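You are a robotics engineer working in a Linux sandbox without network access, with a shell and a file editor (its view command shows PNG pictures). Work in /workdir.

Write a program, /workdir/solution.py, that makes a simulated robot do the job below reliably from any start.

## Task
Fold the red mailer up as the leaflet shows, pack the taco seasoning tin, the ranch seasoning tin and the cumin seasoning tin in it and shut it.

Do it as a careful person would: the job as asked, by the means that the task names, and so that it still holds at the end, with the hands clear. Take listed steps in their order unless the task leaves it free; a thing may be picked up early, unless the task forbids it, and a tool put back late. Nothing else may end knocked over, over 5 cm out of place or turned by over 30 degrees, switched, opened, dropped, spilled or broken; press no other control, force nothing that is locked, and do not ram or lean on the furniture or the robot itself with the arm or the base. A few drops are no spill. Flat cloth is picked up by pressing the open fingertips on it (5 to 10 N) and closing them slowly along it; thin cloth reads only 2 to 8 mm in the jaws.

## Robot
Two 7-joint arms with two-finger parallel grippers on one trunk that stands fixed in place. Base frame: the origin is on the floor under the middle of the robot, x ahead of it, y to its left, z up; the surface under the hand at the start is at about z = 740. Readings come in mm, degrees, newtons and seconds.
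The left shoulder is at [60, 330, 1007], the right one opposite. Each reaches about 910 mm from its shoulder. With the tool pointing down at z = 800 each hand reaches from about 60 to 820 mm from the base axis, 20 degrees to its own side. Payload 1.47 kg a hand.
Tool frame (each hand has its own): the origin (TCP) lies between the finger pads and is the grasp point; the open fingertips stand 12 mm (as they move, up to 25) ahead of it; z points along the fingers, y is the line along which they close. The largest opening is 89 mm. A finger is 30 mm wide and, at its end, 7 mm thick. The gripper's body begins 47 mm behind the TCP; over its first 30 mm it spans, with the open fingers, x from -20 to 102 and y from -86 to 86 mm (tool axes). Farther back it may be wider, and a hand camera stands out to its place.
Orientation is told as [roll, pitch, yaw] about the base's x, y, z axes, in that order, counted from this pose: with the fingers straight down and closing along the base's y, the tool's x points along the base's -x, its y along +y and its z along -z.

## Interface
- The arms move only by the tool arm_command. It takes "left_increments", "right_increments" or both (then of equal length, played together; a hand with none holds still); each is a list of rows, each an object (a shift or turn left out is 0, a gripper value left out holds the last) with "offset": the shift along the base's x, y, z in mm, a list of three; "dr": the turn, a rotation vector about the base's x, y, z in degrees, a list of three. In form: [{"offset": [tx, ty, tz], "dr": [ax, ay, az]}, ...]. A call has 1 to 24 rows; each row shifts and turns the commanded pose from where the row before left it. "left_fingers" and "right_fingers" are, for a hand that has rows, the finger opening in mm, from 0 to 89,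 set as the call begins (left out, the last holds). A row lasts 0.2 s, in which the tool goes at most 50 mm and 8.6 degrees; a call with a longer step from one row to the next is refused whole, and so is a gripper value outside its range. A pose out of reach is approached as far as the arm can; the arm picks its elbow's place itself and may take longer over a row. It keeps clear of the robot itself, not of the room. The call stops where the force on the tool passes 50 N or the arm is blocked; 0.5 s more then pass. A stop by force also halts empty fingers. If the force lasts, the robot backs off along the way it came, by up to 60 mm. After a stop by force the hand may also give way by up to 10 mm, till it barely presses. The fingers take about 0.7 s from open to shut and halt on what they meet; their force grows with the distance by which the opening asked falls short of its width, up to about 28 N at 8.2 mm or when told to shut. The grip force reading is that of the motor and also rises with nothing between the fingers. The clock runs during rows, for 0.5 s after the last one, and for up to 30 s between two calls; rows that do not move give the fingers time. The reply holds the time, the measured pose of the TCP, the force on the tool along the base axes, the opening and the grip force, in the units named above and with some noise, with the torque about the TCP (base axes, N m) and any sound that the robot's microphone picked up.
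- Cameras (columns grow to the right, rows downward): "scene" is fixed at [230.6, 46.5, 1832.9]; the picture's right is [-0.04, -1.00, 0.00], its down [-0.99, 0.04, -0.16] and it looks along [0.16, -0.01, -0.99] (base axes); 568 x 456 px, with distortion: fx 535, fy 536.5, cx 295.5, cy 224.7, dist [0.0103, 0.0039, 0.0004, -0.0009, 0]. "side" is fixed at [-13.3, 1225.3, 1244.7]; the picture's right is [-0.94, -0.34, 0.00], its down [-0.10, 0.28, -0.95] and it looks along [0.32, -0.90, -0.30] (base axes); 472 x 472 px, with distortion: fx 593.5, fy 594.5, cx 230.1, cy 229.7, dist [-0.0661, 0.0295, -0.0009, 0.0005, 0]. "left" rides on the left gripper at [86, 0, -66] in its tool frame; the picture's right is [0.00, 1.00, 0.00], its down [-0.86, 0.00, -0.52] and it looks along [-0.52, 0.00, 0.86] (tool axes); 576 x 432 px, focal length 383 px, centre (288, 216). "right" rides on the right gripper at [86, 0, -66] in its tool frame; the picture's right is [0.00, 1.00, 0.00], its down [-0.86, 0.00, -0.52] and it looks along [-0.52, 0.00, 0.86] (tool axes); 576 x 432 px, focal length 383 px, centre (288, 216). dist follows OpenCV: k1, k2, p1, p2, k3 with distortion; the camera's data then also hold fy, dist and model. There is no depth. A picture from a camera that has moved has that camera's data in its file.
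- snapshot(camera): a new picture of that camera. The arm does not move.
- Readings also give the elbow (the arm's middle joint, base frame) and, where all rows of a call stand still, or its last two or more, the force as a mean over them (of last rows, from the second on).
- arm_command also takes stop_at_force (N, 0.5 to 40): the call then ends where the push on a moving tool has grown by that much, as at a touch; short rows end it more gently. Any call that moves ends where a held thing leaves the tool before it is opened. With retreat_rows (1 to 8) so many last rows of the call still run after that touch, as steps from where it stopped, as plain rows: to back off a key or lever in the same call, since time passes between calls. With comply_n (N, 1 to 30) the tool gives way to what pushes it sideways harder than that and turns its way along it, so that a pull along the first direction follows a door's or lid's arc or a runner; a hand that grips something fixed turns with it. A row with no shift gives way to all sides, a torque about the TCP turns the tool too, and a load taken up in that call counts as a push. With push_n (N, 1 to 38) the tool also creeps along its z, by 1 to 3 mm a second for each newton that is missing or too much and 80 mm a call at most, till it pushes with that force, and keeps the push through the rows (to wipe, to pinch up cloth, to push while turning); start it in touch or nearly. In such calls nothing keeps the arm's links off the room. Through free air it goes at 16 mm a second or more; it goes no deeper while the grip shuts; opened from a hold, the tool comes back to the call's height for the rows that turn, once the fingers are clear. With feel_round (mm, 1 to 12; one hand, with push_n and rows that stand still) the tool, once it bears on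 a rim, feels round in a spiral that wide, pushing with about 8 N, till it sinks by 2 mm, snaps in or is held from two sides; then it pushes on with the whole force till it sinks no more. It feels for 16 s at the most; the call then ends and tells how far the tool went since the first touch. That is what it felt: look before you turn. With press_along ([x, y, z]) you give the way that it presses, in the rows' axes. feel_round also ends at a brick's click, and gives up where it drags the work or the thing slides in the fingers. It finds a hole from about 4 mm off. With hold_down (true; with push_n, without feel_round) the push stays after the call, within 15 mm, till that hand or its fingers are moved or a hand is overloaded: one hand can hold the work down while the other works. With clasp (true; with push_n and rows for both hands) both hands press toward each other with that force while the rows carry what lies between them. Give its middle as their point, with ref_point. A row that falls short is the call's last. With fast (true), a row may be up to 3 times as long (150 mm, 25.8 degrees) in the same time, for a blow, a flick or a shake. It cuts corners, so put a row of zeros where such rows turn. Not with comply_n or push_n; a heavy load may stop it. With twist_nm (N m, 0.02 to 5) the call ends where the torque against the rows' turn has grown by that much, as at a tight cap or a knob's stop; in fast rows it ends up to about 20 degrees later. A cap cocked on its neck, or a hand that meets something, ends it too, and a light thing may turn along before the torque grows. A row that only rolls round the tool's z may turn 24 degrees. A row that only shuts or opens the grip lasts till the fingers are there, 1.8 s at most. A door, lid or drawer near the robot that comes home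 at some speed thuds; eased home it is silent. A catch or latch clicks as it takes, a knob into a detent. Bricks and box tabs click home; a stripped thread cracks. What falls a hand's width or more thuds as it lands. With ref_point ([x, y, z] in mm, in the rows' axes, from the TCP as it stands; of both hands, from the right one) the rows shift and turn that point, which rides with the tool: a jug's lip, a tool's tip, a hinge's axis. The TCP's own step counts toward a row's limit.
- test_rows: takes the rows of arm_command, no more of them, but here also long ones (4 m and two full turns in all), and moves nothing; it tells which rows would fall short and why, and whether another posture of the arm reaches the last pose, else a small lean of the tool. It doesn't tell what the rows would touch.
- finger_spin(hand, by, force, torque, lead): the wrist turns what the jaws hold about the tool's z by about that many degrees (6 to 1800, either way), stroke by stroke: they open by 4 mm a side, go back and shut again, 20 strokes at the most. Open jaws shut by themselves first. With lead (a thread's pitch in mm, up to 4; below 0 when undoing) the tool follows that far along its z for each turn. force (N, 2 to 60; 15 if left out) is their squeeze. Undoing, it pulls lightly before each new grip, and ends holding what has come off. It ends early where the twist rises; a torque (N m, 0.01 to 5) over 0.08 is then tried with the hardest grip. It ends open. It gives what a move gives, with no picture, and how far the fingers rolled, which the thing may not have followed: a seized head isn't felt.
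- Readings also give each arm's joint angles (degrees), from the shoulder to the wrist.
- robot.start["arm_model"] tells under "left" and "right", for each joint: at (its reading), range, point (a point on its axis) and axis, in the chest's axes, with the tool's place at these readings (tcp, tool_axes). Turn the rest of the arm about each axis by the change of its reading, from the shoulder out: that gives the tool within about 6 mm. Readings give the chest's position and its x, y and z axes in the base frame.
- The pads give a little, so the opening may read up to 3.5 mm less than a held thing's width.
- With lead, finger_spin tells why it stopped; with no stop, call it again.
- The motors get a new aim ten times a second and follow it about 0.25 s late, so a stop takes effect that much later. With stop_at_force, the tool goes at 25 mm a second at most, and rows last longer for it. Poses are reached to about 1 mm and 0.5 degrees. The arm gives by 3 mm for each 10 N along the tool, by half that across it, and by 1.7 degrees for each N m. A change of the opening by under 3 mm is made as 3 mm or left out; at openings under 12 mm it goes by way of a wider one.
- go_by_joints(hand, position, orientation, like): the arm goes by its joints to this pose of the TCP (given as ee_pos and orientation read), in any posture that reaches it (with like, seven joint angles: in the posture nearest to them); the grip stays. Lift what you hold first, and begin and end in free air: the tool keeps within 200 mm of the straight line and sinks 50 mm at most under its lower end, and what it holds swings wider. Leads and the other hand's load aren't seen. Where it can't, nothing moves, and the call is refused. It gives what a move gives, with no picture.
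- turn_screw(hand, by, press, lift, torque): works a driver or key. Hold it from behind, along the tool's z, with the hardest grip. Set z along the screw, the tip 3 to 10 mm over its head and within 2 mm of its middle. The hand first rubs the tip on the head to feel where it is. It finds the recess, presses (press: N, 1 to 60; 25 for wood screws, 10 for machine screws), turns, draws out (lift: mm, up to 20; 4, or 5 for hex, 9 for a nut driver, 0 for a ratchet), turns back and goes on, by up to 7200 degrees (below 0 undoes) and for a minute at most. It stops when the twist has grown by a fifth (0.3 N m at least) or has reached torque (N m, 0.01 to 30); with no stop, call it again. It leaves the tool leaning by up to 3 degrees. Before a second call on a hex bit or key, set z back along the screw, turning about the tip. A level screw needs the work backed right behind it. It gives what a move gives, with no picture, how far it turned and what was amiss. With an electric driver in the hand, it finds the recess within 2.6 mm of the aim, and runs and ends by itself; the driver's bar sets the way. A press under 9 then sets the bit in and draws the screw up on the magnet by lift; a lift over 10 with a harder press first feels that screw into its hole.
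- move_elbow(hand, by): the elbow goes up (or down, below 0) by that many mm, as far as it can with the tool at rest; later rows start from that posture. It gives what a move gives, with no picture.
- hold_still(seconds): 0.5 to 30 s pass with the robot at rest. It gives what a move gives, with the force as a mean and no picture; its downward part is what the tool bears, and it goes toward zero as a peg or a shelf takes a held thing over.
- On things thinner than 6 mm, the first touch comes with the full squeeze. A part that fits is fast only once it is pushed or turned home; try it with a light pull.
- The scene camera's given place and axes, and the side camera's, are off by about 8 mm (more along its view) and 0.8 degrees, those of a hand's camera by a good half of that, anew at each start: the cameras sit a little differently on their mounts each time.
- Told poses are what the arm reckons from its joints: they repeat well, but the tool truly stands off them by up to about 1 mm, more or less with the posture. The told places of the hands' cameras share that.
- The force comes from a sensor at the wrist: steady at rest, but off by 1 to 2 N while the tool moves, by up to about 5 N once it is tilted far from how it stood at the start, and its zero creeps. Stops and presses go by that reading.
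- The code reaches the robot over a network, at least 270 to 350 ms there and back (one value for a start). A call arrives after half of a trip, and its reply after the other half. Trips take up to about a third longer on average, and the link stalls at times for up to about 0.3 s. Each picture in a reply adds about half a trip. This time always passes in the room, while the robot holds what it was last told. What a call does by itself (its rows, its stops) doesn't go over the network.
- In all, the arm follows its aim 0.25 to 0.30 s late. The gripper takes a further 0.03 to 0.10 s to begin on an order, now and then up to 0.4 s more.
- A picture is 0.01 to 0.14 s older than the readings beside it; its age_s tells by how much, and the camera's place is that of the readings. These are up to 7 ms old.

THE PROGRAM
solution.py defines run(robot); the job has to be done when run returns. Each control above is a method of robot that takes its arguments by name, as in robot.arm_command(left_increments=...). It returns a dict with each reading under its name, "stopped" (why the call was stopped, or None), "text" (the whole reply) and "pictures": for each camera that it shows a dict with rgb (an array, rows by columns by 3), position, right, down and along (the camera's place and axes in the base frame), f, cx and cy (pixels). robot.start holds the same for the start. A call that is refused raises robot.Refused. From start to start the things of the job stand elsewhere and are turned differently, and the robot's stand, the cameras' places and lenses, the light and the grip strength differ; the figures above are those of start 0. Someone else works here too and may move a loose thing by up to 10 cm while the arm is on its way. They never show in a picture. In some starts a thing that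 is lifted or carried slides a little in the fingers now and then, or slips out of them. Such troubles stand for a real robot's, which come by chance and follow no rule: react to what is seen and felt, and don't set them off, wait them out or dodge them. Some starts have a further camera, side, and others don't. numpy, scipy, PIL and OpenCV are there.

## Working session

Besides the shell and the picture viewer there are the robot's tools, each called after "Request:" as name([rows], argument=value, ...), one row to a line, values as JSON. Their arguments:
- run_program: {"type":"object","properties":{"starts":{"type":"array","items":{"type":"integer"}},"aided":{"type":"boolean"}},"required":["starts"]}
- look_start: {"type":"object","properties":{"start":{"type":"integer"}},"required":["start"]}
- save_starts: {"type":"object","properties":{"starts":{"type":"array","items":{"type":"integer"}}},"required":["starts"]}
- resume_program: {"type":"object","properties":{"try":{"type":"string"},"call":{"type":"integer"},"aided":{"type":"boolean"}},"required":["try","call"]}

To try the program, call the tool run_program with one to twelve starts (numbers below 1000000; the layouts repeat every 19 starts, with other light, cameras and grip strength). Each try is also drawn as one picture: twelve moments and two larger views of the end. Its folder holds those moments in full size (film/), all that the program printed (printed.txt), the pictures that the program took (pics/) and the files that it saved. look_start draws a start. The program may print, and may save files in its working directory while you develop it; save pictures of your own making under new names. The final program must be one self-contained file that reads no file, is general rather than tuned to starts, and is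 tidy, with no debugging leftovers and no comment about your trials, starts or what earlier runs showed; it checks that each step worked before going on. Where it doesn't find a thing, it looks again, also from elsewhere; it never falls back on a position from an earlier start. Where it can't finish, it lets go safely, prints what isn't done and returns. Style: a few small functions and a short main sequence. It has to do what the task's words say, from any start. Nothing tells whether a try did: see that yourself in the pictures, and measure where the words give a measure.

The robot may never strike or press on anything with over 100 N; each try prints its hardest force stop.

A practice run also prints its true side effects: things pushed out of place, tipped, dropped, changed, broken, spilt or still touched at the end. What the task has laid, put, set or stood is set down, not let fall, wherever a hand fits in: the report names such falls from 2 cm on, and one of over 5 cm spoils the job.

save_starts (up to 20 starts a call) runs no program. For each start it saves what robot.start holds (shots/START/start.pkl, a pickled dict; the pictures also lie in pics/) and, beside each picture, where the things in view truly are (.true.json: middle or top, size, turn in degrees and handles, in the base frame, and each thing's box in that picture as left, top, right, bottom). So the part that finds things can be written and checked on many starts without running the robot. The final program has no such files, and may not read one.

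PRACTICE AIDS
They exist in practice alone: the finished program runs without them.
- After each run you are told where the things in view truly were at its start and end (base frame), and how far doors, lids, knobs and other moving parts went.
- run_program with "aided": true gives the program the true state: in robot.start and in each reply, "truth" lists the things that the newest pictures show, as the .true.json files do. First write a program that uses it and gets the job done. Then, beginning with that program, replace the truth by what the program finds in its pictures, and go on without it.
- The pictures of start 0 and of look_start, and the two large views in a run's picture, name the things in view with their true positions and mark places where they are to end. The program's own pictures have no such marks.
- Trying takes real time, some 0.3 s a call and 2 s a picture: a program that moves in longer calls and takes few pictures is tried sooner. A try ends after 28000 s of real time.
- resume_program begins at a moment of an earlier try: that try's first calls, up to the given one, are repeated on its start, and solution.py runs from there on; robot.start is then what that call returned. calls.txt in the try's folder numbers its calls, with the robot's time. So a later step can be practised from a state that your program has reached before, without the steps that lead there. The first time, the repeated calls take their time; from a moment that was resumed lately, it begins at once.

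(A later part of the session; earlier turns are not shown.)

Request:
run_program(starts=[0,3,4,6,8,9,10,11,12,14,15,18], aided=true)

```text
start 0: the program ran to its end; ended at 869 s after 441 calls; force stops 4, the hardest at 50 N; side effects: none; picture: runs/050_start0/film.png
truly, at the start (base frame, mm): red mailer middle [348.0, 26.0, 741.0], turned -111.0 degrees; taco seasoning tin middle [397.0, 313.0, 757.0], turned -162.0 degrees; red mailer inside top [352.0, 25.0, 743.0], turned -111.0 degrees; ranch seasoning tin middle [399.0, 408.0, 757.0], turned 171.0 degrees; cumin seasoning tin middle [370.0, -227.0, 757.0], turned -20.0 degrees; red mailer back wall middle [435.0, -7.0, 741.0], turned to -0.0 degrees (shut 90.0, open 0.0); red mailer lid middle [521.0, -39.0, 741.0], turned to -0.0 degrees (shut 90.0, open 0.0); red mailer right lid wing middle [480.0, -148.0, 741.0], turned to 0.0 degrees (shut 90.0, open 0.0); red mailer right back ear middle [388.0, -125.0, 741.0], turned to 0.0 degrees (shut 90.0, open 0.0); red mailer tuck flap middle [603.0, -71.0, 741.0], turned to -0.0 degrees (shut 90.0, open 0.0); red mailer right outer wall middle [300.0, -100.0, 741.0], turned to 0.0 degrees (shut 90.0, open 0.0); red mailer left lid wing middle [563.0, 68.0, 741.0], turned to 0.0 degrees (shut 90.0, open 0.0); red mailer left back ear middle [479.0, 113.0, 741.0], turned to 0.0 degrees (shut 90.0, open 0.0); red mailer right wall top middle [288.0, -132.0, 741.0], turned to 0.0 degrees (shut 90.0, open 0.0); red mailer right inner wall middle [275.0, -164.0, 741.0], turned to 0.0 degrees (shut 90.0, open 0.0); red mailer left outer wall middle [396.0, 153.0, 741.0], turned to 0.0 degrees (shut 90.0, open 0.0)
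truly, at the end (base frame, mm): red mailer middle [352.0, -6.0, 741.0], turned -90.0 degrees; taco seasoning tin middle [383.0, 31.0, 760.0], turned 147.0 degrees; red mailer inside top [356.0, -6.0, 743.0], turned -90.0 degrees; ranch seasoning tin middle [383.0, -43.0, 760.0], turned 106.0 degrees; cumin seasoning tin middle [323.0, -7.0, 760.0], turned 12.0 degrees; red mailer right wall top middle [351.0, -106.0, 805.0], turned to 81.9 degrees (shut 90.0, open 0.0); red mailer left wall top middle [352.0, 94.0, 805.0], turned to 83.4 degrees (shut 90.0, open 0.0); red mailer right outer wall middle [351.0, -110.0, 773.0], turned to 89.6 degrees (shut 90.0, open 0.0); red mailer right back ear middle [385.0, -106.0, 771.0], turned to 89.6 degrees (shut 90.0, open 0.0); red mailer right inner wall middle [351.0, -103.0, 774.0], turned to 97.4 degrees (shut 90.0, open 0.0); red mailer right lid wing middle [352.0, -97.0, 779.0], turned to 91.7 degrees (shut 90.0, open 0.0); red mailer right front ear middle [317.0, -106.0, 772.0], turned to 89.5 degrees (shut 90.0, open 0.0); red mailer left outer wall middle [352.0, 97.0, 773.0], turned to 89.6 degrees (shut 90.0, open 0.0); red mailer left back ear middle [386.0, 94.0, 771.0], turned to 89.6 degrees (shut 90.0, open 0.0); red mailer left inner wall middle [352.0, 90.0, 774.0], turned to 95.9 degrees (shut 90.0, open 0.0); red mailer left lid wing middle [353.0, 85.0, 779.0], turned to 92.0 degrees (shut 90.0, open 0.0)
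truly, parts that move: red mailer back wall turns from 90 (shut) to 0 (open) degrees: -0 at the start, -0 to 140.1 on the way, 90.7 at the end; red mailer lid turns from 90 (shut) to 0 (open) degrees: -0 at the start, -40.4 to 91.5 on the way, 91.5 at the end; red mailer right lid wing turns from 90 (shut) to 0 (open) degrees: 0 at the start, -1.4 to 169.9 on the way, 91.7 at the end; red mailer right back ear turns from 90 (shut) to 0 (open) degrees: 0 at the start, -8.7 to 159.3 on the way, 89.6 at the end; red mailer tuck flap turns from 90 (shut) to 0 (open) degrees: -0 at the start, -0.1 to 107.1 on the way, 88.1 at the end; red mailer right outer wall turns from 90 (shut) to 0 (open) degrees: 0 at the start, -0.8 to 91.1 on the way, 89.6 at the end; red mailer left lid wing turns from 90 (shut) to 0 (open) degrees: 0 at the start, 0 to 170 on the way, 92 at the end; red mailer left back ear turns from 90 (shut) to 0 (open) degrees: 0 at the start, -8.7 to 162 on the way, 89.6 at the end
w=92 Rt=81 T=4 box(-1,-7)/-1
405   look (348.5,-6.2,269.8) by (0.1,-6.2,-0.0) len (1320,1230) left wing=93/92.1 err(1.2,-0.5,-0.2)
405 793s == fold_wing True L(-220.3,-15.0,149.8)F(0.0,0.0,0.0) R(19.0,67.8,194.2)F(-0.5,-0.4,0.2) B=91 Lbe=90 Lfe=90 Li=97 Lw=92 Lo=90 Lt=82 Lid=-4 Rw=92 Rt=81 T=3
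408 802s press L(-94.6,-24.2,68.1)F(0.6,-0.9,14.9) B=91 F=90 Lbe=90 Lfe=90 Li=97 Lw=92 Lo=90 Lt=82 Lid=-4 Rw=92 T=3
409 805s tuck R(18.5,139.1,156.9)F(0.4,0.2,5.5) L(-94.7,-24.0,68.0)F(0.4,-0.4,14.4) B=87 F=90 Lbe=90 Lfe=90 Li=96 Lw=92 Lo=90 Lt=83 Lid=-40 Rw=92 T=103
414   look (347.8,-5.4,269.5) by (-0.5,-1.0,-0.3) len (905,876) lid=-17/-18.3 tuck=51/53.1 err(0.5,-1.2,0.5)
414 809s == fold_tuck True R(20.2,65.9,238.9)F(0.0,0.0,0.0) L(-94.0,-23.8,68.0)F(-0.1,-0.5,14.6) B=90 F=90 Lbe=90 Lfe=90 Li=96 Lw=92 Lo=90 Lt=83 Lid=-18 Rw=92 T=53
418 825s lid R(24.9,-10.6,104.8)F(0.5,-2.1,3.0) L(-94.1,-23.6,68.0)F(-0.1,-0.4,14.6) F=90 Lbe=90 Lfe=90 Li=96 Lw=96 Lo=90 Lt=83 Lid=46 Rw=92 Rt=82 T=106
419 827s lid R(25.2,-18.5,78.0)F(1.5,-0.1,3.3) L(-94.2,-23.6,67.9)F(-0.3,-0.3,14.6) F=90 Lbe=90 Lfe=90 Li=96 Lw=104 Lo=90 Lt=83 Lid=65 Rw=92 Rt=82 T=107
   TEXT 421 left hand out of reach, approached as far as the arm can: row 1
   TEXT 422 stopped in row 7 (right hand): the held thing left the tool; the commanded pose is now the measured one
423 835s taken R(25.0,-17.6,75.1)F(0.6,-0.1,-0.6) L(-56.2,-24.6,101.2)F(-0.3,0.4,1.0) F=89 Lfe=90 Li=96 Lw=92 Lo=90 Lt=83 Lid=72 Ri=97 Rw=92 Rt=82 T=102 box(1,4)/1
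424 839s clear R(199.9,-20.4,169.5)F(0.0,0.0,0.0) L(-56.2,-24.8,101.0)F(-0.1,-0.0,1.1) B=91 F=89 Lbe=90 Lfe=90 Li=96 Lw=92 Lo=90 Lt=83 Lid=72 Rt=82 T=102 box(1,4)/1
425 841s down R(199.7,-20.4,169.5)F(0.0,0.0,0.0) L(-55.8,-25.3,76.3)F(0.2,-0.6,0.9) B=91 F=89 Lbe=90 Lfe=90 Li=96 Lw=92 Lo=90 Lt=83 Lid=85 Rt=82 T=94 box(1,4)/1
427 844s press L(-57.4,-25.5,64.9)F(-0.7,-3.4,14.8) B=91 F=89 Lbe=90 Lfe=90 Li=96 Lw=92 Lo=90 Lt=83 Lid=92 Rt=82 T=88 box(1,4)/1
   TEXT 431 left hand out of reach, approached as far as the arm can: row 1
434   look (351.3,-6.7,269.7) by (1.4,3.4,0.2) len (1290,900,1290) lid=89/None tuck=90/None err(0.7,-0.7,-0.3)
434 857s == shut_lid True R(198.2,-24.5,169.5)F(-0.1,-0.0,0.0) L(-221.3,-21.7,170.5)F(0.0,0.0,0.0) Lfe=90 Li=96 Lw=92 Lo=90 Lt=83 Rbe=90 Rfe=90 Ri=97 Rw=92 Ro=90 Rt=82
The mailer is folded, packed and shut.
441 867s end L(-336.9,26.6,260.2)F(-0.2,0.1,-0.1) R(323.9,30.4,259.5)F(0.0,0.0,0.0) Lbe=90 Li=96 Lw=92 Lo=90 Lt=83 Rbe=90 Rfe=90 Ri=97 Rw=92 Ro=90 Rt=82

start 3: the program ran to its end; ended at 812 s after 413 calls; force stops 0; side effects: none; picture: runs/050_start3/film.png
truly, at the start (base frame, mm): red mailer middle [440.0, -52.0, 741.0], turned -125.0 degrees; taco seasoning tin middle [580.0, 203.0, 757.0], turned -126.0 degrees; red mailer inside top [443.0, -55.0, 743.0], turned -125.0 degrees; ranch seasoning tin middle [726.0, 166.0, 757.0], turned 62.0 degrees; cumin seasoning tin middle [509.0, -378.0, 757.0], turned -104.0 degrees; red mailer left front ear middle [437.0, 105.0, 741.0], turned to -0.0 degrees (shut 90.0, open 0.0); red mailer left wall top middle [536.0, 87.0, 741.0], turned to 0.0 degrees (shut 90.0, open 0.0); red mailer left inner wall middle [556.0, 115.0, 741.0], turned to 0.0 degrees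 (shut 90.0, open 0.0); red mailer left outer wall middle [517.0, 59.0, 741.0], turned to 0.0 degrees (shut 90.0, open 0.0); red mailer front wall middle [363.0, 1.0, 741.0], turned to 0.0 degrees (shut 90.0, open 0.0); red mailer right back ear middle [442.0, -209.0, 741.0], turned to 0.0 degrees (shut 90.0, open 0.0); red mailer right wall top middle [343.0, -192.0, 741.0], turned to 0.0 degrees (shut 90.0, open 0.0); red mailer right outer wall middle [363.0, -163.0, 741.0], turned to 0.0 degrees (shut 90.0, open 0.0); red mailer right inner wall middle [323.0, -220.0, 741.0], turned to 0.0 degrees (shut 90.0, open 0.0); red mailer right lid wing middle [526.0, -253.0, 741.0], turned to 0.0 degrees (shut 90.0, open 0.0); red mailer left back ear middle [588.0, 0.0, 741.0], turned to 0.0 degrees (shut 90.0, open 0.0)
truly, at the end (base frame, mm): red mailer middle [441.0, -1.0, 741.0], turned -88.0 degrees; taco seasoning tin middle [467.0, 36.0, 760.0], turned -162.0 degrees; red mailer inside top [445.0, -1.0, 743.0], turned -88.0 degrees; ranch seasoning tin middle [471.0, -37.0, 760.0], turned 35.0 degrees; cumin seasoning tin middle [410.0, -2.0, 760.0], turned -53.0 degrees; red mailer right wall top middle [444.0, -101.0, 805.0], turned to 82.5 degrees (shut 90.0, open 0.0); red mailer left wall top middle [438.0, 99.0, 805.0], turned to 82.3 degrees (shut 90.0, open 0.0); red mailer right front ear middle [409.0, -102.0, 772.0], turned to 89.5 degrees (shut 90.0, open 0.0); red mailer right outer wall middle [444.0, -105.0, 773.0], turned to 89.6 degrees (shut 90.0, open 0.0); red mailer right inner wall middle [443.0, -98.0, 774.0], turned to 96.8 degrees (shut 90.0, open 0.0); red mailer right lid wing middle [444.0, -93.0, 779.0], turned to 90.4 degrees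 (shut 90.0, open 0.0); red mailer left front ear middle [404.0, 98.0, 772.0], turned to 89.5 degrees (shut 90.0, open 0.0); red mailer left outer wall middle [438.0, 102.0, 773.0], turned to 89.6 degrees (shut 90.0, open 0.0); red mailer right back ear middle [477.0, -100.0, 771.0], turned to 89.6 degrees (shut 90.0, open 0.0); red mailer left inner wall middle [438.0, 95.0, 774.0], turned to 97.0 degrees (shut 90.0, open 0.0); red mailer left lid wing middle [439.0, 90.0, 779.0], turned to 92.2 degrees (shut 90.0, open 0.0)
truly, parts that move: red mailer left front ear turns from 90 (shut) to 0 (open) degrees: -0 at the start, -0 to 162.1 on the way, 89.5 at the end; red mailer left wall top turns from 90 (shut) to 0 (open) degrees: 0 at the start, -0.2 to 98.2 on the way, 82.3 at the end; red mailer left inner wall turns from 90 (shut) to 0 (open) degrees: 0 at the start, 0 to 108 on the way, 97 at the end; red mailer left outer wall turns from 90 (shut) to 0 (open) degrees: 0 at the start, -0.6 to 91 on the way, 89.6 at the end; red mailer front wall turns from 90 (shut) to 0 (open) degrees: 0 at the start, 0 to 116.5 on the way, 89.4 at the end; red mailer right back ear turns from 90 (shut) to 0 (open) degrees: 0 at the start, -6.8 to 159.6 on the way, 89.6 at the end; red mailer right wall top turns from 90 (shut) to 0 (open) degrees: 0 at the start, -0.2 to 98.3 on the way, 82.5 at the end; red mailer right outer wall turns from 90 (shut) to 0 (open) degrees: 0 at the start, -0.2 to 91 on the way, 89.6 at the end
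=90 Rt=82 T=2
375 733s wing pinched 10.8 L(-61.2,59.0,140.0)F(1.2,1.6,-0.3) R(18.5,65.4,194.0)F(-2.1,-1.7,0.6) B=91 Lbe=90 Lfe=90 Li=98 Lw=170 Lo=90 Lt=82 Lid=-5 Rw=90 Rt=82 T=4 box(-1,-3)/-0
379   look (437.2,-1.2,271.4) by (0.7,-1.1,0.3) len (1447,1306) left wing=95/92.3 err(0.2,0.2,0.4)
379 737s == fold_wing True L(-220.3,-17.2,150.7)F(0.0,0.0,0.0) R(19.4,66.9,194.1)F(-0.1,0.0,0.1) B=91 Lbe=90 Lfe=90 Li=97 Lw=92 Lo=90 Lt=82 Lid=-4 Rw=90 Rt=82 T=3
382 746s press L(-95.8,-25.2,68.6)F(0.5,-1.8,14.9) B=91 F=90 Lbe=90 Lfe=90 Li=97 Lw=92 Lo=90 Lt=82 Lid=-4 Rw=90 T=3
383 750s tuck R(18.1,139.7,156.5)F(0.1,0.2,5.5) L(-95.9,-24.7,68.6)F(-0.1,0.6,14.5) B=86 F=90 Lbe=90 Lfe=90 Li=97 Lw=92 Lo=90 Lt=82 Lid=-39 Rw=90 T=103
388   look (437.3,-1.2,271.4) by (0.1,-0.2,-0.0) len (1089,1090) lid=-18/-17.4 tuck=50/53.1 err(0.1,-0.7,0.4)
388 754s == fold_tuck True R(19.0,65.4,238.0)F(0.0,0.0,0.0) L(-95.9,-25.0,68.5)F(-0.2,0.0,14.6) B=90 F=90 Lbe=90 Lfe=90 Li=97 Lw=92 Lo=90 Lt=82 Lid=-17 Rw=90 T=53
392 770s lid R(24.8,-10.2,104.1)F(0.6,-2.0,2.9) L(-96.0,-25.1,68.5)F(-0.3,0.2,14.4) F=90 Lbe=90 Lfe=90 Li=97 Lw=94 Lo=90 Lt=82 Lid=46 Rw=90 Rt=82 T=106
393 773s lid R(24.6,-17.1,78.6)F(1.2,-0.2,4.4) L(-96.0,-25.1,68.5)F(-0.4,0.3,14.2) F=90 Lbe=90 Lfe=90 Li=97 Lw=99 Lo=90 Lt=82 Lid=65 Rw=90 Rt=82 T=109
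   TEXT 395 stopped in row 8 (right hand): the held thing left the tool; the commanded pose is now the measured one
396 779s taken R(25.2,-18.6,75.6)F(1.1,0.5,-1.2) L(-56.4,-24.7,101.2)F(0.6,0.4,1.4) F=90 Lfe=90 Li=97 Lw=92 Lo=90 Lt=82 Lid=72 Ri=97 Rw=90 Rt=82 T=102 box(0,4)/1
397 783s clear R(200.3,-20.6,170.0)F(0.0,0.0,0.0) L(-56.4,-24.7,100.9)F(0.6,0.4,2.4) B=91 F=89 Lbe=90 Lfe=90 Li=97 Lw=92 Lo=90 Lt=82 Lid=72 Rt=82 T=102 box(0,4)/1
398 785s down R(199.8,-20.4,170.2)F(0.0,0.3,0.0) L(-57.1,-25.0,75.9)F(1.5,-0.4,2.4) B=91 F=89 Lbe=90 Lfe=90 Li=97 Lw=92 Lo=90 Lt=82 Lid=85 Rt=82 T=94 box(0,4)/1
400 789s press L(-57.1,-25.3,65.4)F(1.0,-1.0,12.5) B=91 F=89 Lbe=90 Lfe=90 Li=97 Lw=92 Lo=90 Lt=82 Lid=91 Rt=82 T=88 box(0,4)/1
406   look (439.9,-1.8,271.8) by (0.8,2.7,0.4) len (1389,1023,1389) lid=88/None tuck=90/None err(0.8,-1.1,-0.2)
406 800s == shut_lid True R(198.8,-24.6,170.2)F(-0.1,0.4,0.0) L(-220.5,-21.2,170.0)F(0.0,0.0,0.0) Lfe=90 Li=97 Lw=92 Lo=90 Lt=82 Rbe=90 Rfe=90 Ri=97 Rw=90 Ro=90 Rt=82
The mailer is folded, packed and shut.
413 811s end L(-333.5,-49.6,259.4)F(0.2,-0.2,0.2) R(326.1,-71.1,259.7)F(0.0,0.0,0.0) Lfe=90 Li=97 Lw=92 Lo=90 Lt=82 Rbe=90 Rfe=90 Ri=97 Rw=90 Ro=90 Rt=82

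start 4: the program ran to its end; ended at 778 s after 374 calls; force stops 0; side effects: none; picture: runs/050_start4/film.png
truly, at the start (base frame, mm): red mailer middle [481.0, -57.0, 741.0], turned -66.0 degrees; taco seasoning tin middle [615.0, 215.0, 757.0], turned 71.0 degrees; red mailer inside top [484.0, -55.0, 743.0], turned -66.0 degrees; ranch seasoning tin middle [585.0, 406.0, 757.0], turned -56.0 degrees; cumin seasoning tin middle [695.0, -182.0, 757.0], turned 99.0 degrees; red mailer front wall middle [396.0, -95.0, 741.0], turned to 0.0 degrees (shut 90.0, open 0.0); red mailer right front ear middle [449.0, -211.0, 741.0], turned to -0.0 degrees (shut 90.0, open 0.0); red mailer right outer wall middle [536.0, -180.0, 741.0], turned to 0.0 degrees (shut 90.0, open 0.0); red mailer right wall top middle [550.0, -212.0, 741.0], turned to 0.0 degrees (shut 90.0, open 0.0); red mailer back wall middle [566.0, -19.0, 741.0], turned to -0.0 degrees (shut 90.0, open 0.0); red mailer right inner wall middle [564.0, -243.0, 741.0], turned to 0.0 degrees (shut 90.0, open 0.0); red mailer right back ear middle [617.0, -136.0, 741.0], turned to 0.0 degrees (shut 90.0, open 0.0); red mailer left front ear middle [345.0, 22.0, 741.0], turned to -0.0 degrees (shut 90.0, open 0.0); red mailer left outer wall middle [426.0, 66.0, 741.0], turned to 0.0 degrees (shut 90.0, open 0.0); red mailer left wall top middle [411.0, 98.0, 741.0], turned to 0.0 degrees (shut 90.0, open 0.0); red mailer left back ear middle [512.0, 97.0, 741.0], turned to 0.0 degrees (shut 90.0, open 0.0)
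truly, at the end (base frame, mm): red mailer middle [457.0, -3.0, 741.0], turned -83.0 degrees; taco seasoning tin middle [481.0, 36.0, 760.0], turned 41.0 degrees; red mailer inside top [461.0, -3.0, 743.0], turned -83.0 degrees; ranch seasoning tin middle [489.0, -37.0, 760.0], turned -108.0 degrees; cumin seasoning tin middle [435.0, -7.0, 760.0], turned 144.0 degrees; red mailer right wall top middle [469.0, -103.0, 805.0], turned to 81.8 degrees (shut 90.0, open 0.0); red mailer left wall top middle [445.0, 96.0, 805.0], turned to 83.2 degrees (shut 90.0, open 0.0); red mailer right front ear middle [435.0, -107.0, 772.0], turned to 89.5 degrees (shut 90.0, open 0.0); red mailer right outer wall middle [469.0, -106.0, 773.0], turned to 89.6 degrees (shut 90.0, open 0.0); red mailer right inner wall middle [468.0, -99.0, 774.0], turned to 97.5 degrees (shut 90.0, open 0.0); red mailer right lid wing middle [468.0, -94.0, 779.0], turned to 91.4 degrees (shut 90.0, open 0.0); red mailer left outer wall middle [444.0, 99.0, 773.0], turned to 89.6 degrees (shut 90.0, open 0.0); red mailer left front ear middle [411.0, 92.0, 772.0], turned to 89.5 degrees (shut 90.0, open 0.0); red mailer left inner wall middle [445.0, 92.0, 774.0], turned to 96.1 degrees (shut 90.0, open 0.0); red mailer left lid wing middle [446.0, 87.0, 779.0], turned to 92.2 degrees (shut 90.0, open 0.0); red mailer right back ear middle [502.0, -99.0, 771.0], turned to 89.6 degrees (shut 90.0, open 0.0)
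truly, parts that move: red mailer front wall turns from 90 (shut) to 0 (open) degrees: 0 at the start, 0 to 117.7 on the way, 89.4 at the end; red mailer right front ear turns from 90 (shut) to 0 (open) degrees: -0 at the start, -0 to 167 on the way, 89.5 at the end; red mailer right outer wall turns from 90 (shut) to 0 (open) degrees: 0 at the start, -0.4 to 91 on the way, 89.6 at the end; red mailer right wall top turns from 90 (shut) to 0 (open) degrees: 0 at the start, 0 to 98.2 on the way, 81.8 at the end; red mailer back wall turns from 90 (shut) to 0 (open) degrees: -0 at the start, -0 to 138.4 on the way, 91 at the end; red mailer right inner wall turns from 90 (shut) to 0 (open) degrees: 0 at the start, 0 to 109.5 on the way, 97.5 at the end; red mailer right back ear turns from 90 (shut) to 0 (open) degrees: 0 at the start, -5.9 to 159.4 on the way, 89.6 at the end; red mailer left front ear turns from 90 (shut) to 0 (open) degrees: -0 at the start, -0 to 160.9 on the way, 89.5 at the end
-3 Rbe=90 Ri=98 Rw=92 Ro=90 Rt=81 T=2
337 698s wing pinched 10.0 L(-61.8,58.5,139.9)F(1.1,0.7,-0.2) R(18.9,62.5,194.2)F(-1.7,-0.6,-0.2) B=91 Lbe=90 Lfe=90 Li=98 Lw=171 Lo=90 Lt=82 Lid=-5 Rw=92 Rt=81 T=4 box(-2,-5)/0
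341   look (449.7,-6.3,275.0) by (0.2,-2.0,0.2) len (1402,1316) left wing=84/92.3 BADANGLE err(1.3,0.6,0.0)
341 703s == fold_wing True L(-219.9,-17.7,150.0)F(0.0,0.0,0.0) R(19.7,64.9,194.2)F(-0.4,-0.3,-0.3) B=91 Lbe=90 Lfe=90 Li=98 Lw=92 Lo=90 Lt=82 Lid=-4 Rw=92 Rt=81 T=3
344 712s press L(-95.3,-24.7,68.4)F(0.1,-1.3,14.1) B=91 F=90 Lbe=90 Lfe=90 Li=97 Lw=92 Lo=90 Lt=82 Lid=-4 Rw=92 T=3
345 716s tuck R(18.3,139.5,156.1)F(0.1,-0.0,5.4) L(-95.6,-24.0,68.3)F(-0.0,-0.2,13.7) B=86 F=90 Lbe=90 Lfe=90 Li=96 Lw=92 Lo=90 Lt=83 Lid=-40 Rw=92 T=104
350   look (453.9,-5.6,274.9) by (-0.1,3.5,-0.1) len (898,886) lid=-18/-18.0 tuck=51/53.5 err(0.9,3.8,-0.1) BADPOSE
350 720s == fold_tuck True R(20.0,61.5,238.3)F(0.0,0.0,0.0) L(-95.1,-28.4,68.3)F(-0.1,-0.1,13.6) B=90 F=90 Lbe=90 Lfe=90 Li=96 Lw=92 Lo=90 Lt=83 Lid=-18 Rw=92 T=54 box(-1,-4)/0
354 736s lid R(24.5,-9.5,104.3)F(0.5,-1.2,3.7) L(-95.2,-28.3,68.3)F(0.0,0.2,13.5) F=90 Lbe=90 Lfe=90 Li=96 Lw=94 Lo=90 Lt=83 Lid=40 Rw=91 Rt=82 T=112 box(-1,-4)/0
355 739s lid R(24.8,-16.6,79.9)F(1.3,-1.0,7.0) L(-95.2,-28.3,68.3)F(-0.2,0.2,13.4) F=90 Lbe=90 Lfe=90 Li=96 Lw=98 Lo=90 Lt=83 Lid=59 Rw=91 Rt=82 T=114 box(-1,-4)/0
357 744s taken R(25.3,-18.8,74.7)F(0.3,-1.7,-1.0) L(-57.4,-23.8,101.1)F(0.7,1.0,2.2) F=90 Lfe=90 Li=96 Lw=92 Lo=90 Lt=83 Lid=71 Ri=98 Rw=91 Rt=82 T=104 box(-1,1)/1
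358 748s clear R(200.6,-21.0,169.2)F(0.0,0.0,0.0) L(-57.6,-24.5,100.4)F(0.0,0.3,0.8) B=91 F=90 Lbe=90 Lfe=90 Li=96 Lw=92 Lo=90 Lt=83 Lid=72 Rt=82 T=102 box(-2,3)/2
359 750s down R(200.3,-20.9,169.2)F(-0.0,-0.1,0.0) L(-56.6,-24.6,74.9)F(0.4,-0.0,0.8) B=91 F=90 Lbe=90 Lfe=90 Li=96 Lw=92 Lo=90 Lt=83 Lid=86 Rt=82 T=94 box(-2,3)/2
361 754s press L(-57.7,-24.8,65.1)F(0.6,-0.9,12.2) B=91 F=89 Lbe=90 Lfe=90 Li=96 Lw=92 Lo=90 Lt=83 Lid=91 Rt=82 T=88 box(-2,3)/2
367   look (457.3,-4.6,276.8) by (-0.5,3.4,1.9) len (1419,1031,1419) lid=88/None tuck=90/None err(1.7,0.1,-0.2)
367 766s == shut_lid True R(199.9,-31.1,169.2)F(0.2,-0.2,0.2) L(-220.3,-16.6,170.3)F(0.0,0.0,0.0) Lfe=90 Li=96 Lw=92 Lo=90 Lt=83 Rbe=90 Rfe=90 Ri=98 Rw=91 Ro=90 Rt=82 box(-2,-0)/0
The mailer is folded, packed and shut.
374 776s end L(-341.3,-36.6,259.9)F(-0.3,0.3,-0.2) R(313.7,-115.5,259.8)F(0.0,0.0,0.0) Lfe=90 Li=96 Lw=92 Lo=90 Lt=83 Rbe=90 Rfe=90 Ri=98 Rw=91 Ro=90 Rt=82 box(-2,-0)/0

start 6: the program ran to its end; ended at 879 s after 460 calls; force stops 0; side effects: none; picture: runs/050_start6/film.png
truly, at the start (base frame, mm): red mailer middle [526.0, 24.0, 741.0], turned -160.0 degrees; taco seasoning tin middle [690.0, 234.0, 757.0], turned -166.0 degrees; red mailer inside top [528.0, 20.0, 743.0], turned -160.0 degrees; ranch seasoning tin middle [460.0, 229.0, 757.0], turned 87.0 degrees; cumin seasoning tin middle [751.0, -235.0, 757.0], turned -95.0 degrees; red mailer right back ear middle [438.0, -106.0, 741.0], turned to 0.0 degrees (shut 90.0, open 0.0); red mailer right lid wing middle [481.0, -190.0, 741.0], turned to 0.0 degrees (shut 90.0, open 0.0); red mailer right outer wall middle [400.0, -22.0, 741.0], turned to -0.0 degrees (shut 90.0, open 0.0); red mailer right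 wall top middle [367.0, -34.0, 741.0], turned to 0.0 degrees (shut 90.0, open 0.0); red mailer back wall middle [558.0, -64.0, 741.0], turned to -0.0 degrees (shut 90.0, open 0.0); red mailer right inner wall middle [335.0, -46.0, 741.0], turned to 0.0 degrees (shut 90.0, open 0.0); red mailer lid middle [590.0, -149.0, 741.0], turned to -0.0 degrees (shut 90.0, open 0.0); red mailer tuck flap middle [620.0, -232.0, 741.0], turned to -0.0 degrees (shut 90.0, open 0.0); red mailer right front ear middle [375.0, 66.0, 741.0], turned to -0.0 degrees (shut 90.0, open 0.0); red mailer front wall middle [495.0, 111.0, 741.0], turned to 0.0 degrees (shut 90.0, open 0.0); red mailer left lid wing middle [698.0, -111.0, 741.0], turned to 0.0 degrees (shut 90.0, open 0.0)
truly, at the end (base frame, mm): red mailer middle [442.0, -1.0, 741.0], turned -90.0 degrees; taco seasoning tin middle [466.0, 35.0, 760.0], turned 149.0 degrees; red mailer inside top [446.0, -1.0, 743.0], turned -90.0 degrees; ranch seasoning tin middle [465.0, -38.0, 760.0], turned 55.0 degrees; cumin seasoning tin middle [415.0, -2.0, 760.0], turned -56.0 degrees; red mailer right wall top middle [442.0, -102.0, 805.0], turned to 83.1 degrees (shut 90.0, open 0.0); red mailer left wall top middle [442.0, 99.0, 805.0], turned to 82.9 degrees (shut 90.0, open 0.0); red mailer right front ear middle [408.0, -102.0, 772.0], turned to 89.5 degrees (shut 90.0, open 0.0); red mailer right outer wall middle [442.0, -105.0, 773.0], turned to 89.6 degrees (shut 90.0, open 0.0); red mailer right inner wall middle [442.0, -98.0, 774.0], turned to 96.2 degrees (shut 90.0, open 0.0); red mailer right lid wing middle [443.0, -93.0, 779.0], turned to 90.7 degrees (shut 90.0, open 0.0); red mailer left front ear middle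 [407.0, 99.0, 772.0], turned to 89.5 degrees (shut 90.0, open 0.0); red mailer left outer wall middle [442.0, 102.0, 773.0], turned to 89.6 degrees (shut 90.0, open 0.0); red mailer right back ear middle [475.0, -101.0, 771.0], turned to 89.6 degrees (shut 90.0, open 0.0); red mailer left inner wall middle [442.0, 95.0, 774.0], turned to 96.4 degrees (shut 90.0, open 0.0); red mailer left lid wing middle [442.0, 90.0, 779.0], turned to 90.8 degrees (shut 90.0, open 0.0)
truly, parts that move: red mailer right back ear turns from 90 (shut) to 0 (open) degrees: 0 at the start, -6.4 to 159.9 on the way, 89.6 at the end; red mailer right lid wing turns from 90 (shut) to 0 (open) degrees: 0 at the start, -1.4 to 167.5 on the way, 90.7 at the end; red mailer right outer wall turns from 90 (shut) to 0 (open) degrees: -0 at the start, -0.1 to 91 on the way, 89.6 at the end; red mailer right wall top turns from 90 (shut) to 0 (open) degrees: 0 at the start, 0 to 98.2 on the way, 83.1 at the end; red mailer back wall turns from 90 (shut) to 0 (open) degrees: -0 at the start, -0 to 138.8 on the way, 90.8 at the end; red mailer right inner wall turns from 90 (shut) to 0 (open) degrees: 0 at the start, 0 to 108.7 on the way, 96.2 at the end; red mailer lid turns from 90 (shut) to 0 (open) degrees: -0 at the start, -45 to 91.4 on the way, 91.4 at the end; red mailer tuck flap turns from 90 (shut) to 0 (open) degrees: -0 at the start, -0 to 108.9 on the way, 88.2 at the end
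 (439.1,-0.5,270.2) by (0.1,0.1,0.0) len (1430) lid=-14/-17.4 err(-0.5,-0.9,0.2)
425 810s shut 2.7 R(19.4,66.2,205.1)F(2.8,2.1,13.0) L(-95.6,-26.3,68.1)F(-0.4,0.3,14.3) B=91 F=90 Lbe=90 Lfe=90 Li=96 Lw=91 Lo=90 Lt=83 Lid=-4 Rw=91 T=5
428   look (439.1,-0.5,270.2) by (0.0,-0.0,0.0) len (1101) err(-0.5,-0.9,0.2)
428 810s == pinch_tuck True R(19.4,66.2,205.1)F(2.8,2.1,13.0) L(-95.7,-26.3,68.1)F(-0.4,0.3,14.3) B=91 F=90 Lbe=90 Lfe=90 Li=96 Lw=91 Lo=90 Lt=83 Lid=-4 Rw=91 T=5
429 815s tuck R(18.8,139.2,152.9)F(-0.6,-0.8,1.7) L(-95.7,-26.3,68.1)F(-0.3,0.1,14.4) B=86 F=90 Lbe=90 Lfe=90 Li=96 Lw=91 Lo=90 Lt=83 Lid=-45 Rw=91 T=109
434   look (438.5,-0.7,269.9) by (0.2,-0.7,-0.3) len (1070,1072) lid=-20/-20.9 tuck=65/56.4 BADANGLE err(-0.3,-0.5,-0.1)
434 820s == fold_tuck True R(20.1,66.1,237.7)F(0.0,0.0,0.0) L(-95.8,-26.0,68.1)F(-0.6,0.1,14.3) B=90 F=90 Lbe=90 Lfe=90 Li=96 Lw=91 Lo=90 Lt=83 Lid=-21 Rw=91 T=56
438 836s lid R(24.1,-8.1,106.4)F(-0.6,-0.2,4.8) L(-96.0,-26.0,68.1)F(-0.5,0.1,14.2) F=90 Lbe=90 Lfe=90 Li=96 Lw=93 Lo=90 Lt=83 Lid=43 Rw=91 Rt=83 T=108
439 838s lid R(24.0,-17.3,79.0)F(-0.1,-0.6,5.0) L(-96.0,-25.9,68.1)F(-0.6,0.2,14.1) F=90 Lbe=90 Lfe=90 Li=96 Lw=97 Lo=90 Lt=83 Lid=64 Rw=91 Rt=83 T=108
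   TEXT 441 stopped in row 7 (right hand): the held thing left the tool; the commanded pose is now the measured one
442 844s taken R(25.1,-18.6,75.4)F(-0.7,-0.0,-1.0) L(-56.6,-24.8,101.2)F(1.4,0.6,2.1) F=89 Lfe=90 Li=96 Lw=91 Lo=90 Lt=83 Lid=72 Ri=96 Rw=91 Rt=83 T=102 box(0,3)/0
443 848s clear R(199.9,-20.1,170.1)F(0.0,0.0,0.0) L(-56.9,-24.9,100.8)F(-0.4,0.3,1.6) B=91 F=89 Lbe=90 Lfe=90 Li=96 Lw=91 Lo=90 Lt=83 Lid=72 Rt=83 T=102 box(0,3)/0
444 851s down R(199.7,-20.1,169.9)F(-0.0,0.1,0.0) L(-57.0,-25.0,75.9)F(0.3,-0.5,1.0) B=91 F=89 Lbe=90 Lfe=90 Li=96 Lw=91 Lo=90 Lt=83 Lid=85 Rt=83 T=94 box(0,3)/0
446 854s press L(-57.6,-25.2,64.9)F(1.3,-1.5,12.3) B=91 F=89 Lbe=90 Lfe=90 Li=96 Lw=91 Lo=90 Lt=83 Lid=91 Rt=83 T=88 box(0,3)/0
452   look (441.4,-1.6,270.0) by (1.1,2.8,0.2) len (1414,1040,1414) lid=89/None tuck=90/None err(0.6,-0.6,0.0)
452 866s == shut_lid True R(198.5,-23.5,169.9)F(0.0,0.4,-0.1) L(-221.6,-21.5,170.2)F(0.0,0.0,0.0) Lfe=90 Li=96 Lw=91 Lo=90 Lt=83 Rbe=90 Rfe=90 Ri=96 Rw=91 Ro=90 Rt=83
The mailer is folded, packed and shut.
   TEXT 457 right hand out of reach, approached as far as the arm can: row 1
460 877s end L(-331.6,-61.3,260.3)F(-0.4,-0.2,0.2) R(328.1,-61.6,259.7)F(0.0,0.0,0.0) Lfe=90 Li=96 Lw=91 Lo=90 Lt=83 Rbe=90 Rfe=90 Ri=96 Rw=91 Ro=90 Rt=83

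start 8: the program ran to its end; ended at 829 s after 424 calls; force stops 0; side effects: none; picture: runs/050_start8/film.png
truly, at the start (base frame, mm): red mailer middle [438.0, -17.0, 741.0], turned -73.0 degrees; taco seasoning tin middle [508.0, 432.0, 757.0], turned 26.0 degrees; red mailer inside top [442.0, -16.0, 743.0], turned -73.0 degrees; ranch seasoning tin middle [462.0, 239.0, 757.0], turned -62.0 degrees; cumin seasoning tin middle [623.0, -175.0, 757.0], turned -177.0 degrees; red mailer right outer wall middle [478.0, -146.0, 741.0], turned to 0.0 degrees (shut 90.0, open 0.0); red mailer right wall top middle [489.0, -179.0, 741.0], turned to 0.0 degrees (shut 90.0, open 0.0); red mailer right front ear middle [389.0, -166.0, 741.0], turned to -0.0 degrees (shut 90.0, open 0.0); red mailer right back ear middle [563.0, -111.0, 741.0], turned to 0.0 degrees (shut 90.0, open 0.0); red mailer right inner wall middle [499.0, -212.0, 741.0], turned to 0.0 degrees (shut 90.0, open 0.0); red mailer front wall middle [349.0, -45.0, 741.0], turned to 0.0 degrees (shut 90.0, open 0.0); red mailer back wall middle [527.0, 11.0, 741.0], turned to -0.0 degrees (shut 90.0, open 0.0); red mailer right lid wing middle [649.0, -72.0, 741.0], turned to 0.0 degrees (shut 90.0, open 0.0); red mailer left inner wall middle [376.0, 178.0, 741.0], turned to 0.0 degrees (shut 90.0, open 0.0); red mailer lid middle [614.0, 38.0, 741.0], turned to -0.0 degrees (shut 90.0, open 0.0); red mailer left outer wall middle [397.0, 112.0, 741.0], turned to 0.0 degrees (shut 90.0, open 0.0)
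truly, at the end (base frame, mm): red mailer middle [393.0, -7.0, 741.0], turned -86.0 degrees; taco seasoning tin middle [417.0, 30.0, 760.0], turned -32.0 degrees; red mailer inside top [397.0, -7.0, 743.0], turned -86.0 degrees; ranch seasoning tin middle [422.0, -42.0, 760.0], turned -97.0 degrees; cumin seasoning tin middle [364.0, -9.0, 760.0], turned -141.0 degrees; red mailer right wall top middle [401.0, -107.0, 805.0], turned to 82.9 degrees (shut 90.0, open 0.0); red mailer left wall top middle [385.0, 93.0, 805.0], turned to 83.0 degrees (shut 90.0, open 0.0); red mailer right outer wall middle [401.0, -110.0, 773.0], turned to 89.6 degrees (shut 90.0, open 0.0); red mailer right front ear middle [366.0, -110.0, 772.0], turned to 89.5 degrees (shut 90.0, open 0.0); red mailer right inner wall middle [400.0, -103.0, 774.0], turned to 96.4 degrees (shut 90.0, open 0.0); red mailer right lid wing middle [401.0, -98.0, 779.0], turned to 91.3 degrees (shut 90.0, open 0.0); red mailer right back ear middle [434.0, -104.0, 771.0], turned to 89.6 degrees (shut 90.0, open 0.0); red mailer left outer wall middle [385.0, 96.0, 773.0], turned to 89.6 degrees (shut 90.0, open 0.0); red mailer left back ear middle [419.0, 95.0, 771.0], turned to 89.6 degrees (shut 90.0, open 0.0); red mailer left inner wall middle [386.0, 89.0, 774.0], turned to 96.3 degrees (shut 90.0, open 0.0); red mailer left lid wing middle [387.0, 84.0, 779.0], turned to 91.5 degrees (shut 90.0, open 0.0)
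truly, parts that move: red mailer right outer wall turns from 90 (shut) to 0 (open) degrees: 0 at the start, -0.6 to 91 on the way, 89.6 at the end; red mailer right wall top turns from 90 (shut) to 0 (open) degrees: 0 at the start, 0 to 98.1 on the way, 82.9 at the end; red mailer right front ear turns from 90 (shut) to 0 (open) degrees: -0 at the start, -0 to 170 on the way, 89.5 at the end; red mailer right back ear turns from 90 (shut) to 0 (open) degrees: 0 at the start, -6.9 to 161.1 on the way, 89.6 at the end; red mailer right inner wall turns from 90 (shut) to 0 (open) degrees: 0 at the start, 0 to 108.7 on the way, 96.4 at the end; red mailer front wall turns from 90 (shut) to 0 (open) degrees: 0 at the start, 0 to 115.9 on the way, 89.3 at the end; red mailer back wall turns from 90 (shut) to 0 (open) degrees: -0 at the start, -0 to 139.3 on the way, 90.7 at the end; red mailer right lid wing turns from 90 (shut) to 0 (open) degrees: 0 at the start, -1.4 to 169.8 on the way, 91.3 at the end
7 Lw=169 Lo=90 Lt=83 Lid=-4 Rw=91 Rt=83 T=3 box(-1,-3)/-0
389   look (391.8,-6.5,274.2) by (-0.3,-2.1,0.1) len (1227,1194) left wing=95/91.5 err(0.6,0.8,0.2)
389 751s == fold_wing True L(-220.4,-17.5,149.6)F(0.0,0.0,0.0) R(20.3,65.6,194.0)F(0.2,-0.0,0.1) B=91 Lbe=90 Lfe=90 Li=97 Lw=92 Lo=90 Lt=83 Lid=-4 Rw=91 Rt=83 T=3
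392 761s press L(-95.6,-25.8,68.1)F(0.0,-1.3,15.6) B=91 F=90 Lbe=90 Lfe=90 Li=97 Lw=92 Lo=90 Lt=83 Lid=-4 Rw=91 T=3
393 764s tuck R(18.9,139.1,156.4)F(-0.1,0.2,5.7) L(-95.8,-25.3,68.1)F(0.1,-0.7,15.1) B=86 F=90 Lbe=90 Lfe=90 Li=96 Lw=92 Lo=90 Lt=83 Lid=-40 Rw=91 T=104
398   look (389.5,-6.7,274.3) by (0.2,-2.9,0.1) len (954,954) lid=-18/-18.1 tuck=53/53.4 err(0.5,-2.5,0.3) BADPOSE
398 769s == fold_tuck True R(20.0,67.0,238.9)F(0.0,0.0,0.0) L(-95.8,-22.7,68.1)F(-0.3,-0.3,15.2) B=90 F=90 Lbe=90 Lfe=90 Li=96 Lw=91 Lo=90 Lt=83 Lid=-18 Rw=91 T=53 box(-1,3)/-0
402 786s lid R(24.1,-8.5,105.8)F(-0.9,-0.1,3.6) L(-95.9,-22.7,68.1)F(-0.2,-0.2,14.8) F=90 Lbe=90 Lfe=90 Li=96 Lw=93 Lo=90 Lt=83 Lid=44 Rw=91 Rt=83 T=105 box(-1,3)/-0
403 788s lid R(24.1,-18.3,78.7)F(-1.5,-0.3,3.8) L(-96.0,-22.7,68.1)F(-0.5,-0.2,15.0) F=90 Lbe=90 Lfe=90 Li=96 Lw=99 Lo=90 Lt=83 Lid=66 Rw=91 Rt=83 T=104 box(-1,3)/-0
   TEXT 405 left hand out of reach, approached as far as the arm can: row 1
   TEXT 406 stopped in row 7 (right hand): the held thing left the tool; the commanded pose is now the measured one
407 795s taken R(25.5,-18.4,75.8)F(-0.9,0.4,-2.1) L(-56.7,-25.0,100.9)F(-0.0,0.7,0.8) F=89 Lfe=90 Li=96 Lw=92 Lo=90 Lt=83 Lid=72 Ri=96 Rw=91 Rt=83 T=102 box(1,3)/-0
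408 799s clear R(199.8,-20.6,170.1)F(0.0,0.0,0.0) L(-56.8,-25.1,100.9)F(-0.3,-0.1,1.3) B=91 F=89 Lbe=90 Lfe=90 Li=96 Lw=92 Lo=90 Lt=83 Lid=72 Rt=83 T=102 box(1,3)/-0
409 802s down R(200.0,-20.6,170.0)F(0.1,-0.0,0.0) L(-57.1,-24.7,75.4)F(0.4,-0.1,1.0) B=91 F=89 Lbe=90 Lfe=90 Li=96 Lw=92 Lo=90 Lt=83 Lid=86 Rt=83 T=94 box(1,3)/-0
411 805s press L(-57.3,-25.7,65.0)F(-1.8,-3.5,15.1) B=91 F=89 Lbe=90 Lfe=90 Li=96 Lw=92 Lo=90 Lt=83 Lid=92 Rt=83 T=88 box(1,3)/-0
417   look (392.8,-8.0,274.2) by (1.7,3.2,-0.1) len (1242,861,1246) lid=88/None tuck=91/None err(0.9,-0.2,0.2)
417 817s == shut_lid True R(198.3,-23.4,170.0)F(0.1,-0.0,0.2) L(-221.8,-23.8,170.6)F(0.0,0.0,0.0) Lfe=90 Li=96 Lw=92 Lo=90 Lt=83 Rbe=90 Rfe=90 Ri=96 Rw=91 Ro=90 Rt=83
The mailer is folded, packed and shut.
424 827s end L(-337.8,12.0,260.3)F(0.0,0.2,-0.2) R(319.9,-36.4,260.6)F(0.0,0.0,0.0) Lbe=90 Li=96 Lw=92 Lo=90 Lt=83 Rbe=90 Rfe=90 Ri=96 Rw=91 Ro=90 Rt=83

start 9: the program ran to its end; ended at 772 s after 392 calls; force stops 0; side effects: none; picture: runs/050_start9/film.png
truly, at the start (base frame, mm): red mailer middle [451.0, -59.0, 741.0], turned -70.0 degrees; taco seasoning tin middle [486.0, 201.0, 757.0], turned 1.0 degrees; red mailer inside top [454.0, -57.0, 743.0], turned -70.0 degrees; ranch seasoning tin middle [614.0, 218.0, 757.0], turned -159.0 degrees; cumin seasoning tin middle [638.0, -244.0, 757.0], turned 153.0 degrees; red mailer right front ear middle [409.0, -210.0, 741.0], turned to -0.0 degrees (shut 90.0, open 0.0); red mailer left inner wall middle [379.0, 133.0, 741.0], turned to 0.0 degrees (shut 90.0, open 0.0); red mailer left wall top middle [391.0, 100.0, 741.0], turned to 0.0 degrees (shut 90.0, open 0.0); red mailer right outer wall middle [498.0, -185.0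, 741.0], turned to 0.0 degrees (shut 90.0, open 0.0); red mailer left back ear middle [492.0, 93.0, 741.0], turned to 0.0 degrees (shut 90.0, open 0.0); red mailer left outer wall middle [403.0, 68.0, 741.0], turned to 0.0 degrees (shut 90.0, open 0.0); red mailer right wall top middle [510.0, -218.0, 741.0], turned to 0.0 degrees (shut 90.0, open 0.0); red mailer right inner wall middle [522.0, -250.0, 741.0], turned to 0.0 degrees (shut 90.0, open 0.0); red mailer front wall middle [364.0, -91.0, 741.0], turned to 0.0 degrees (shut 90.0, open 0.0); red mailer left lid wing middle [584.0, 114.0, 741.0], turned to 0.0 degrees (shut 90.0, open 0.0); red mailer right back ear middle [581.0, -146.0, 741.0], turned to 0.0 degrees (shut 90.0, open 0.0)
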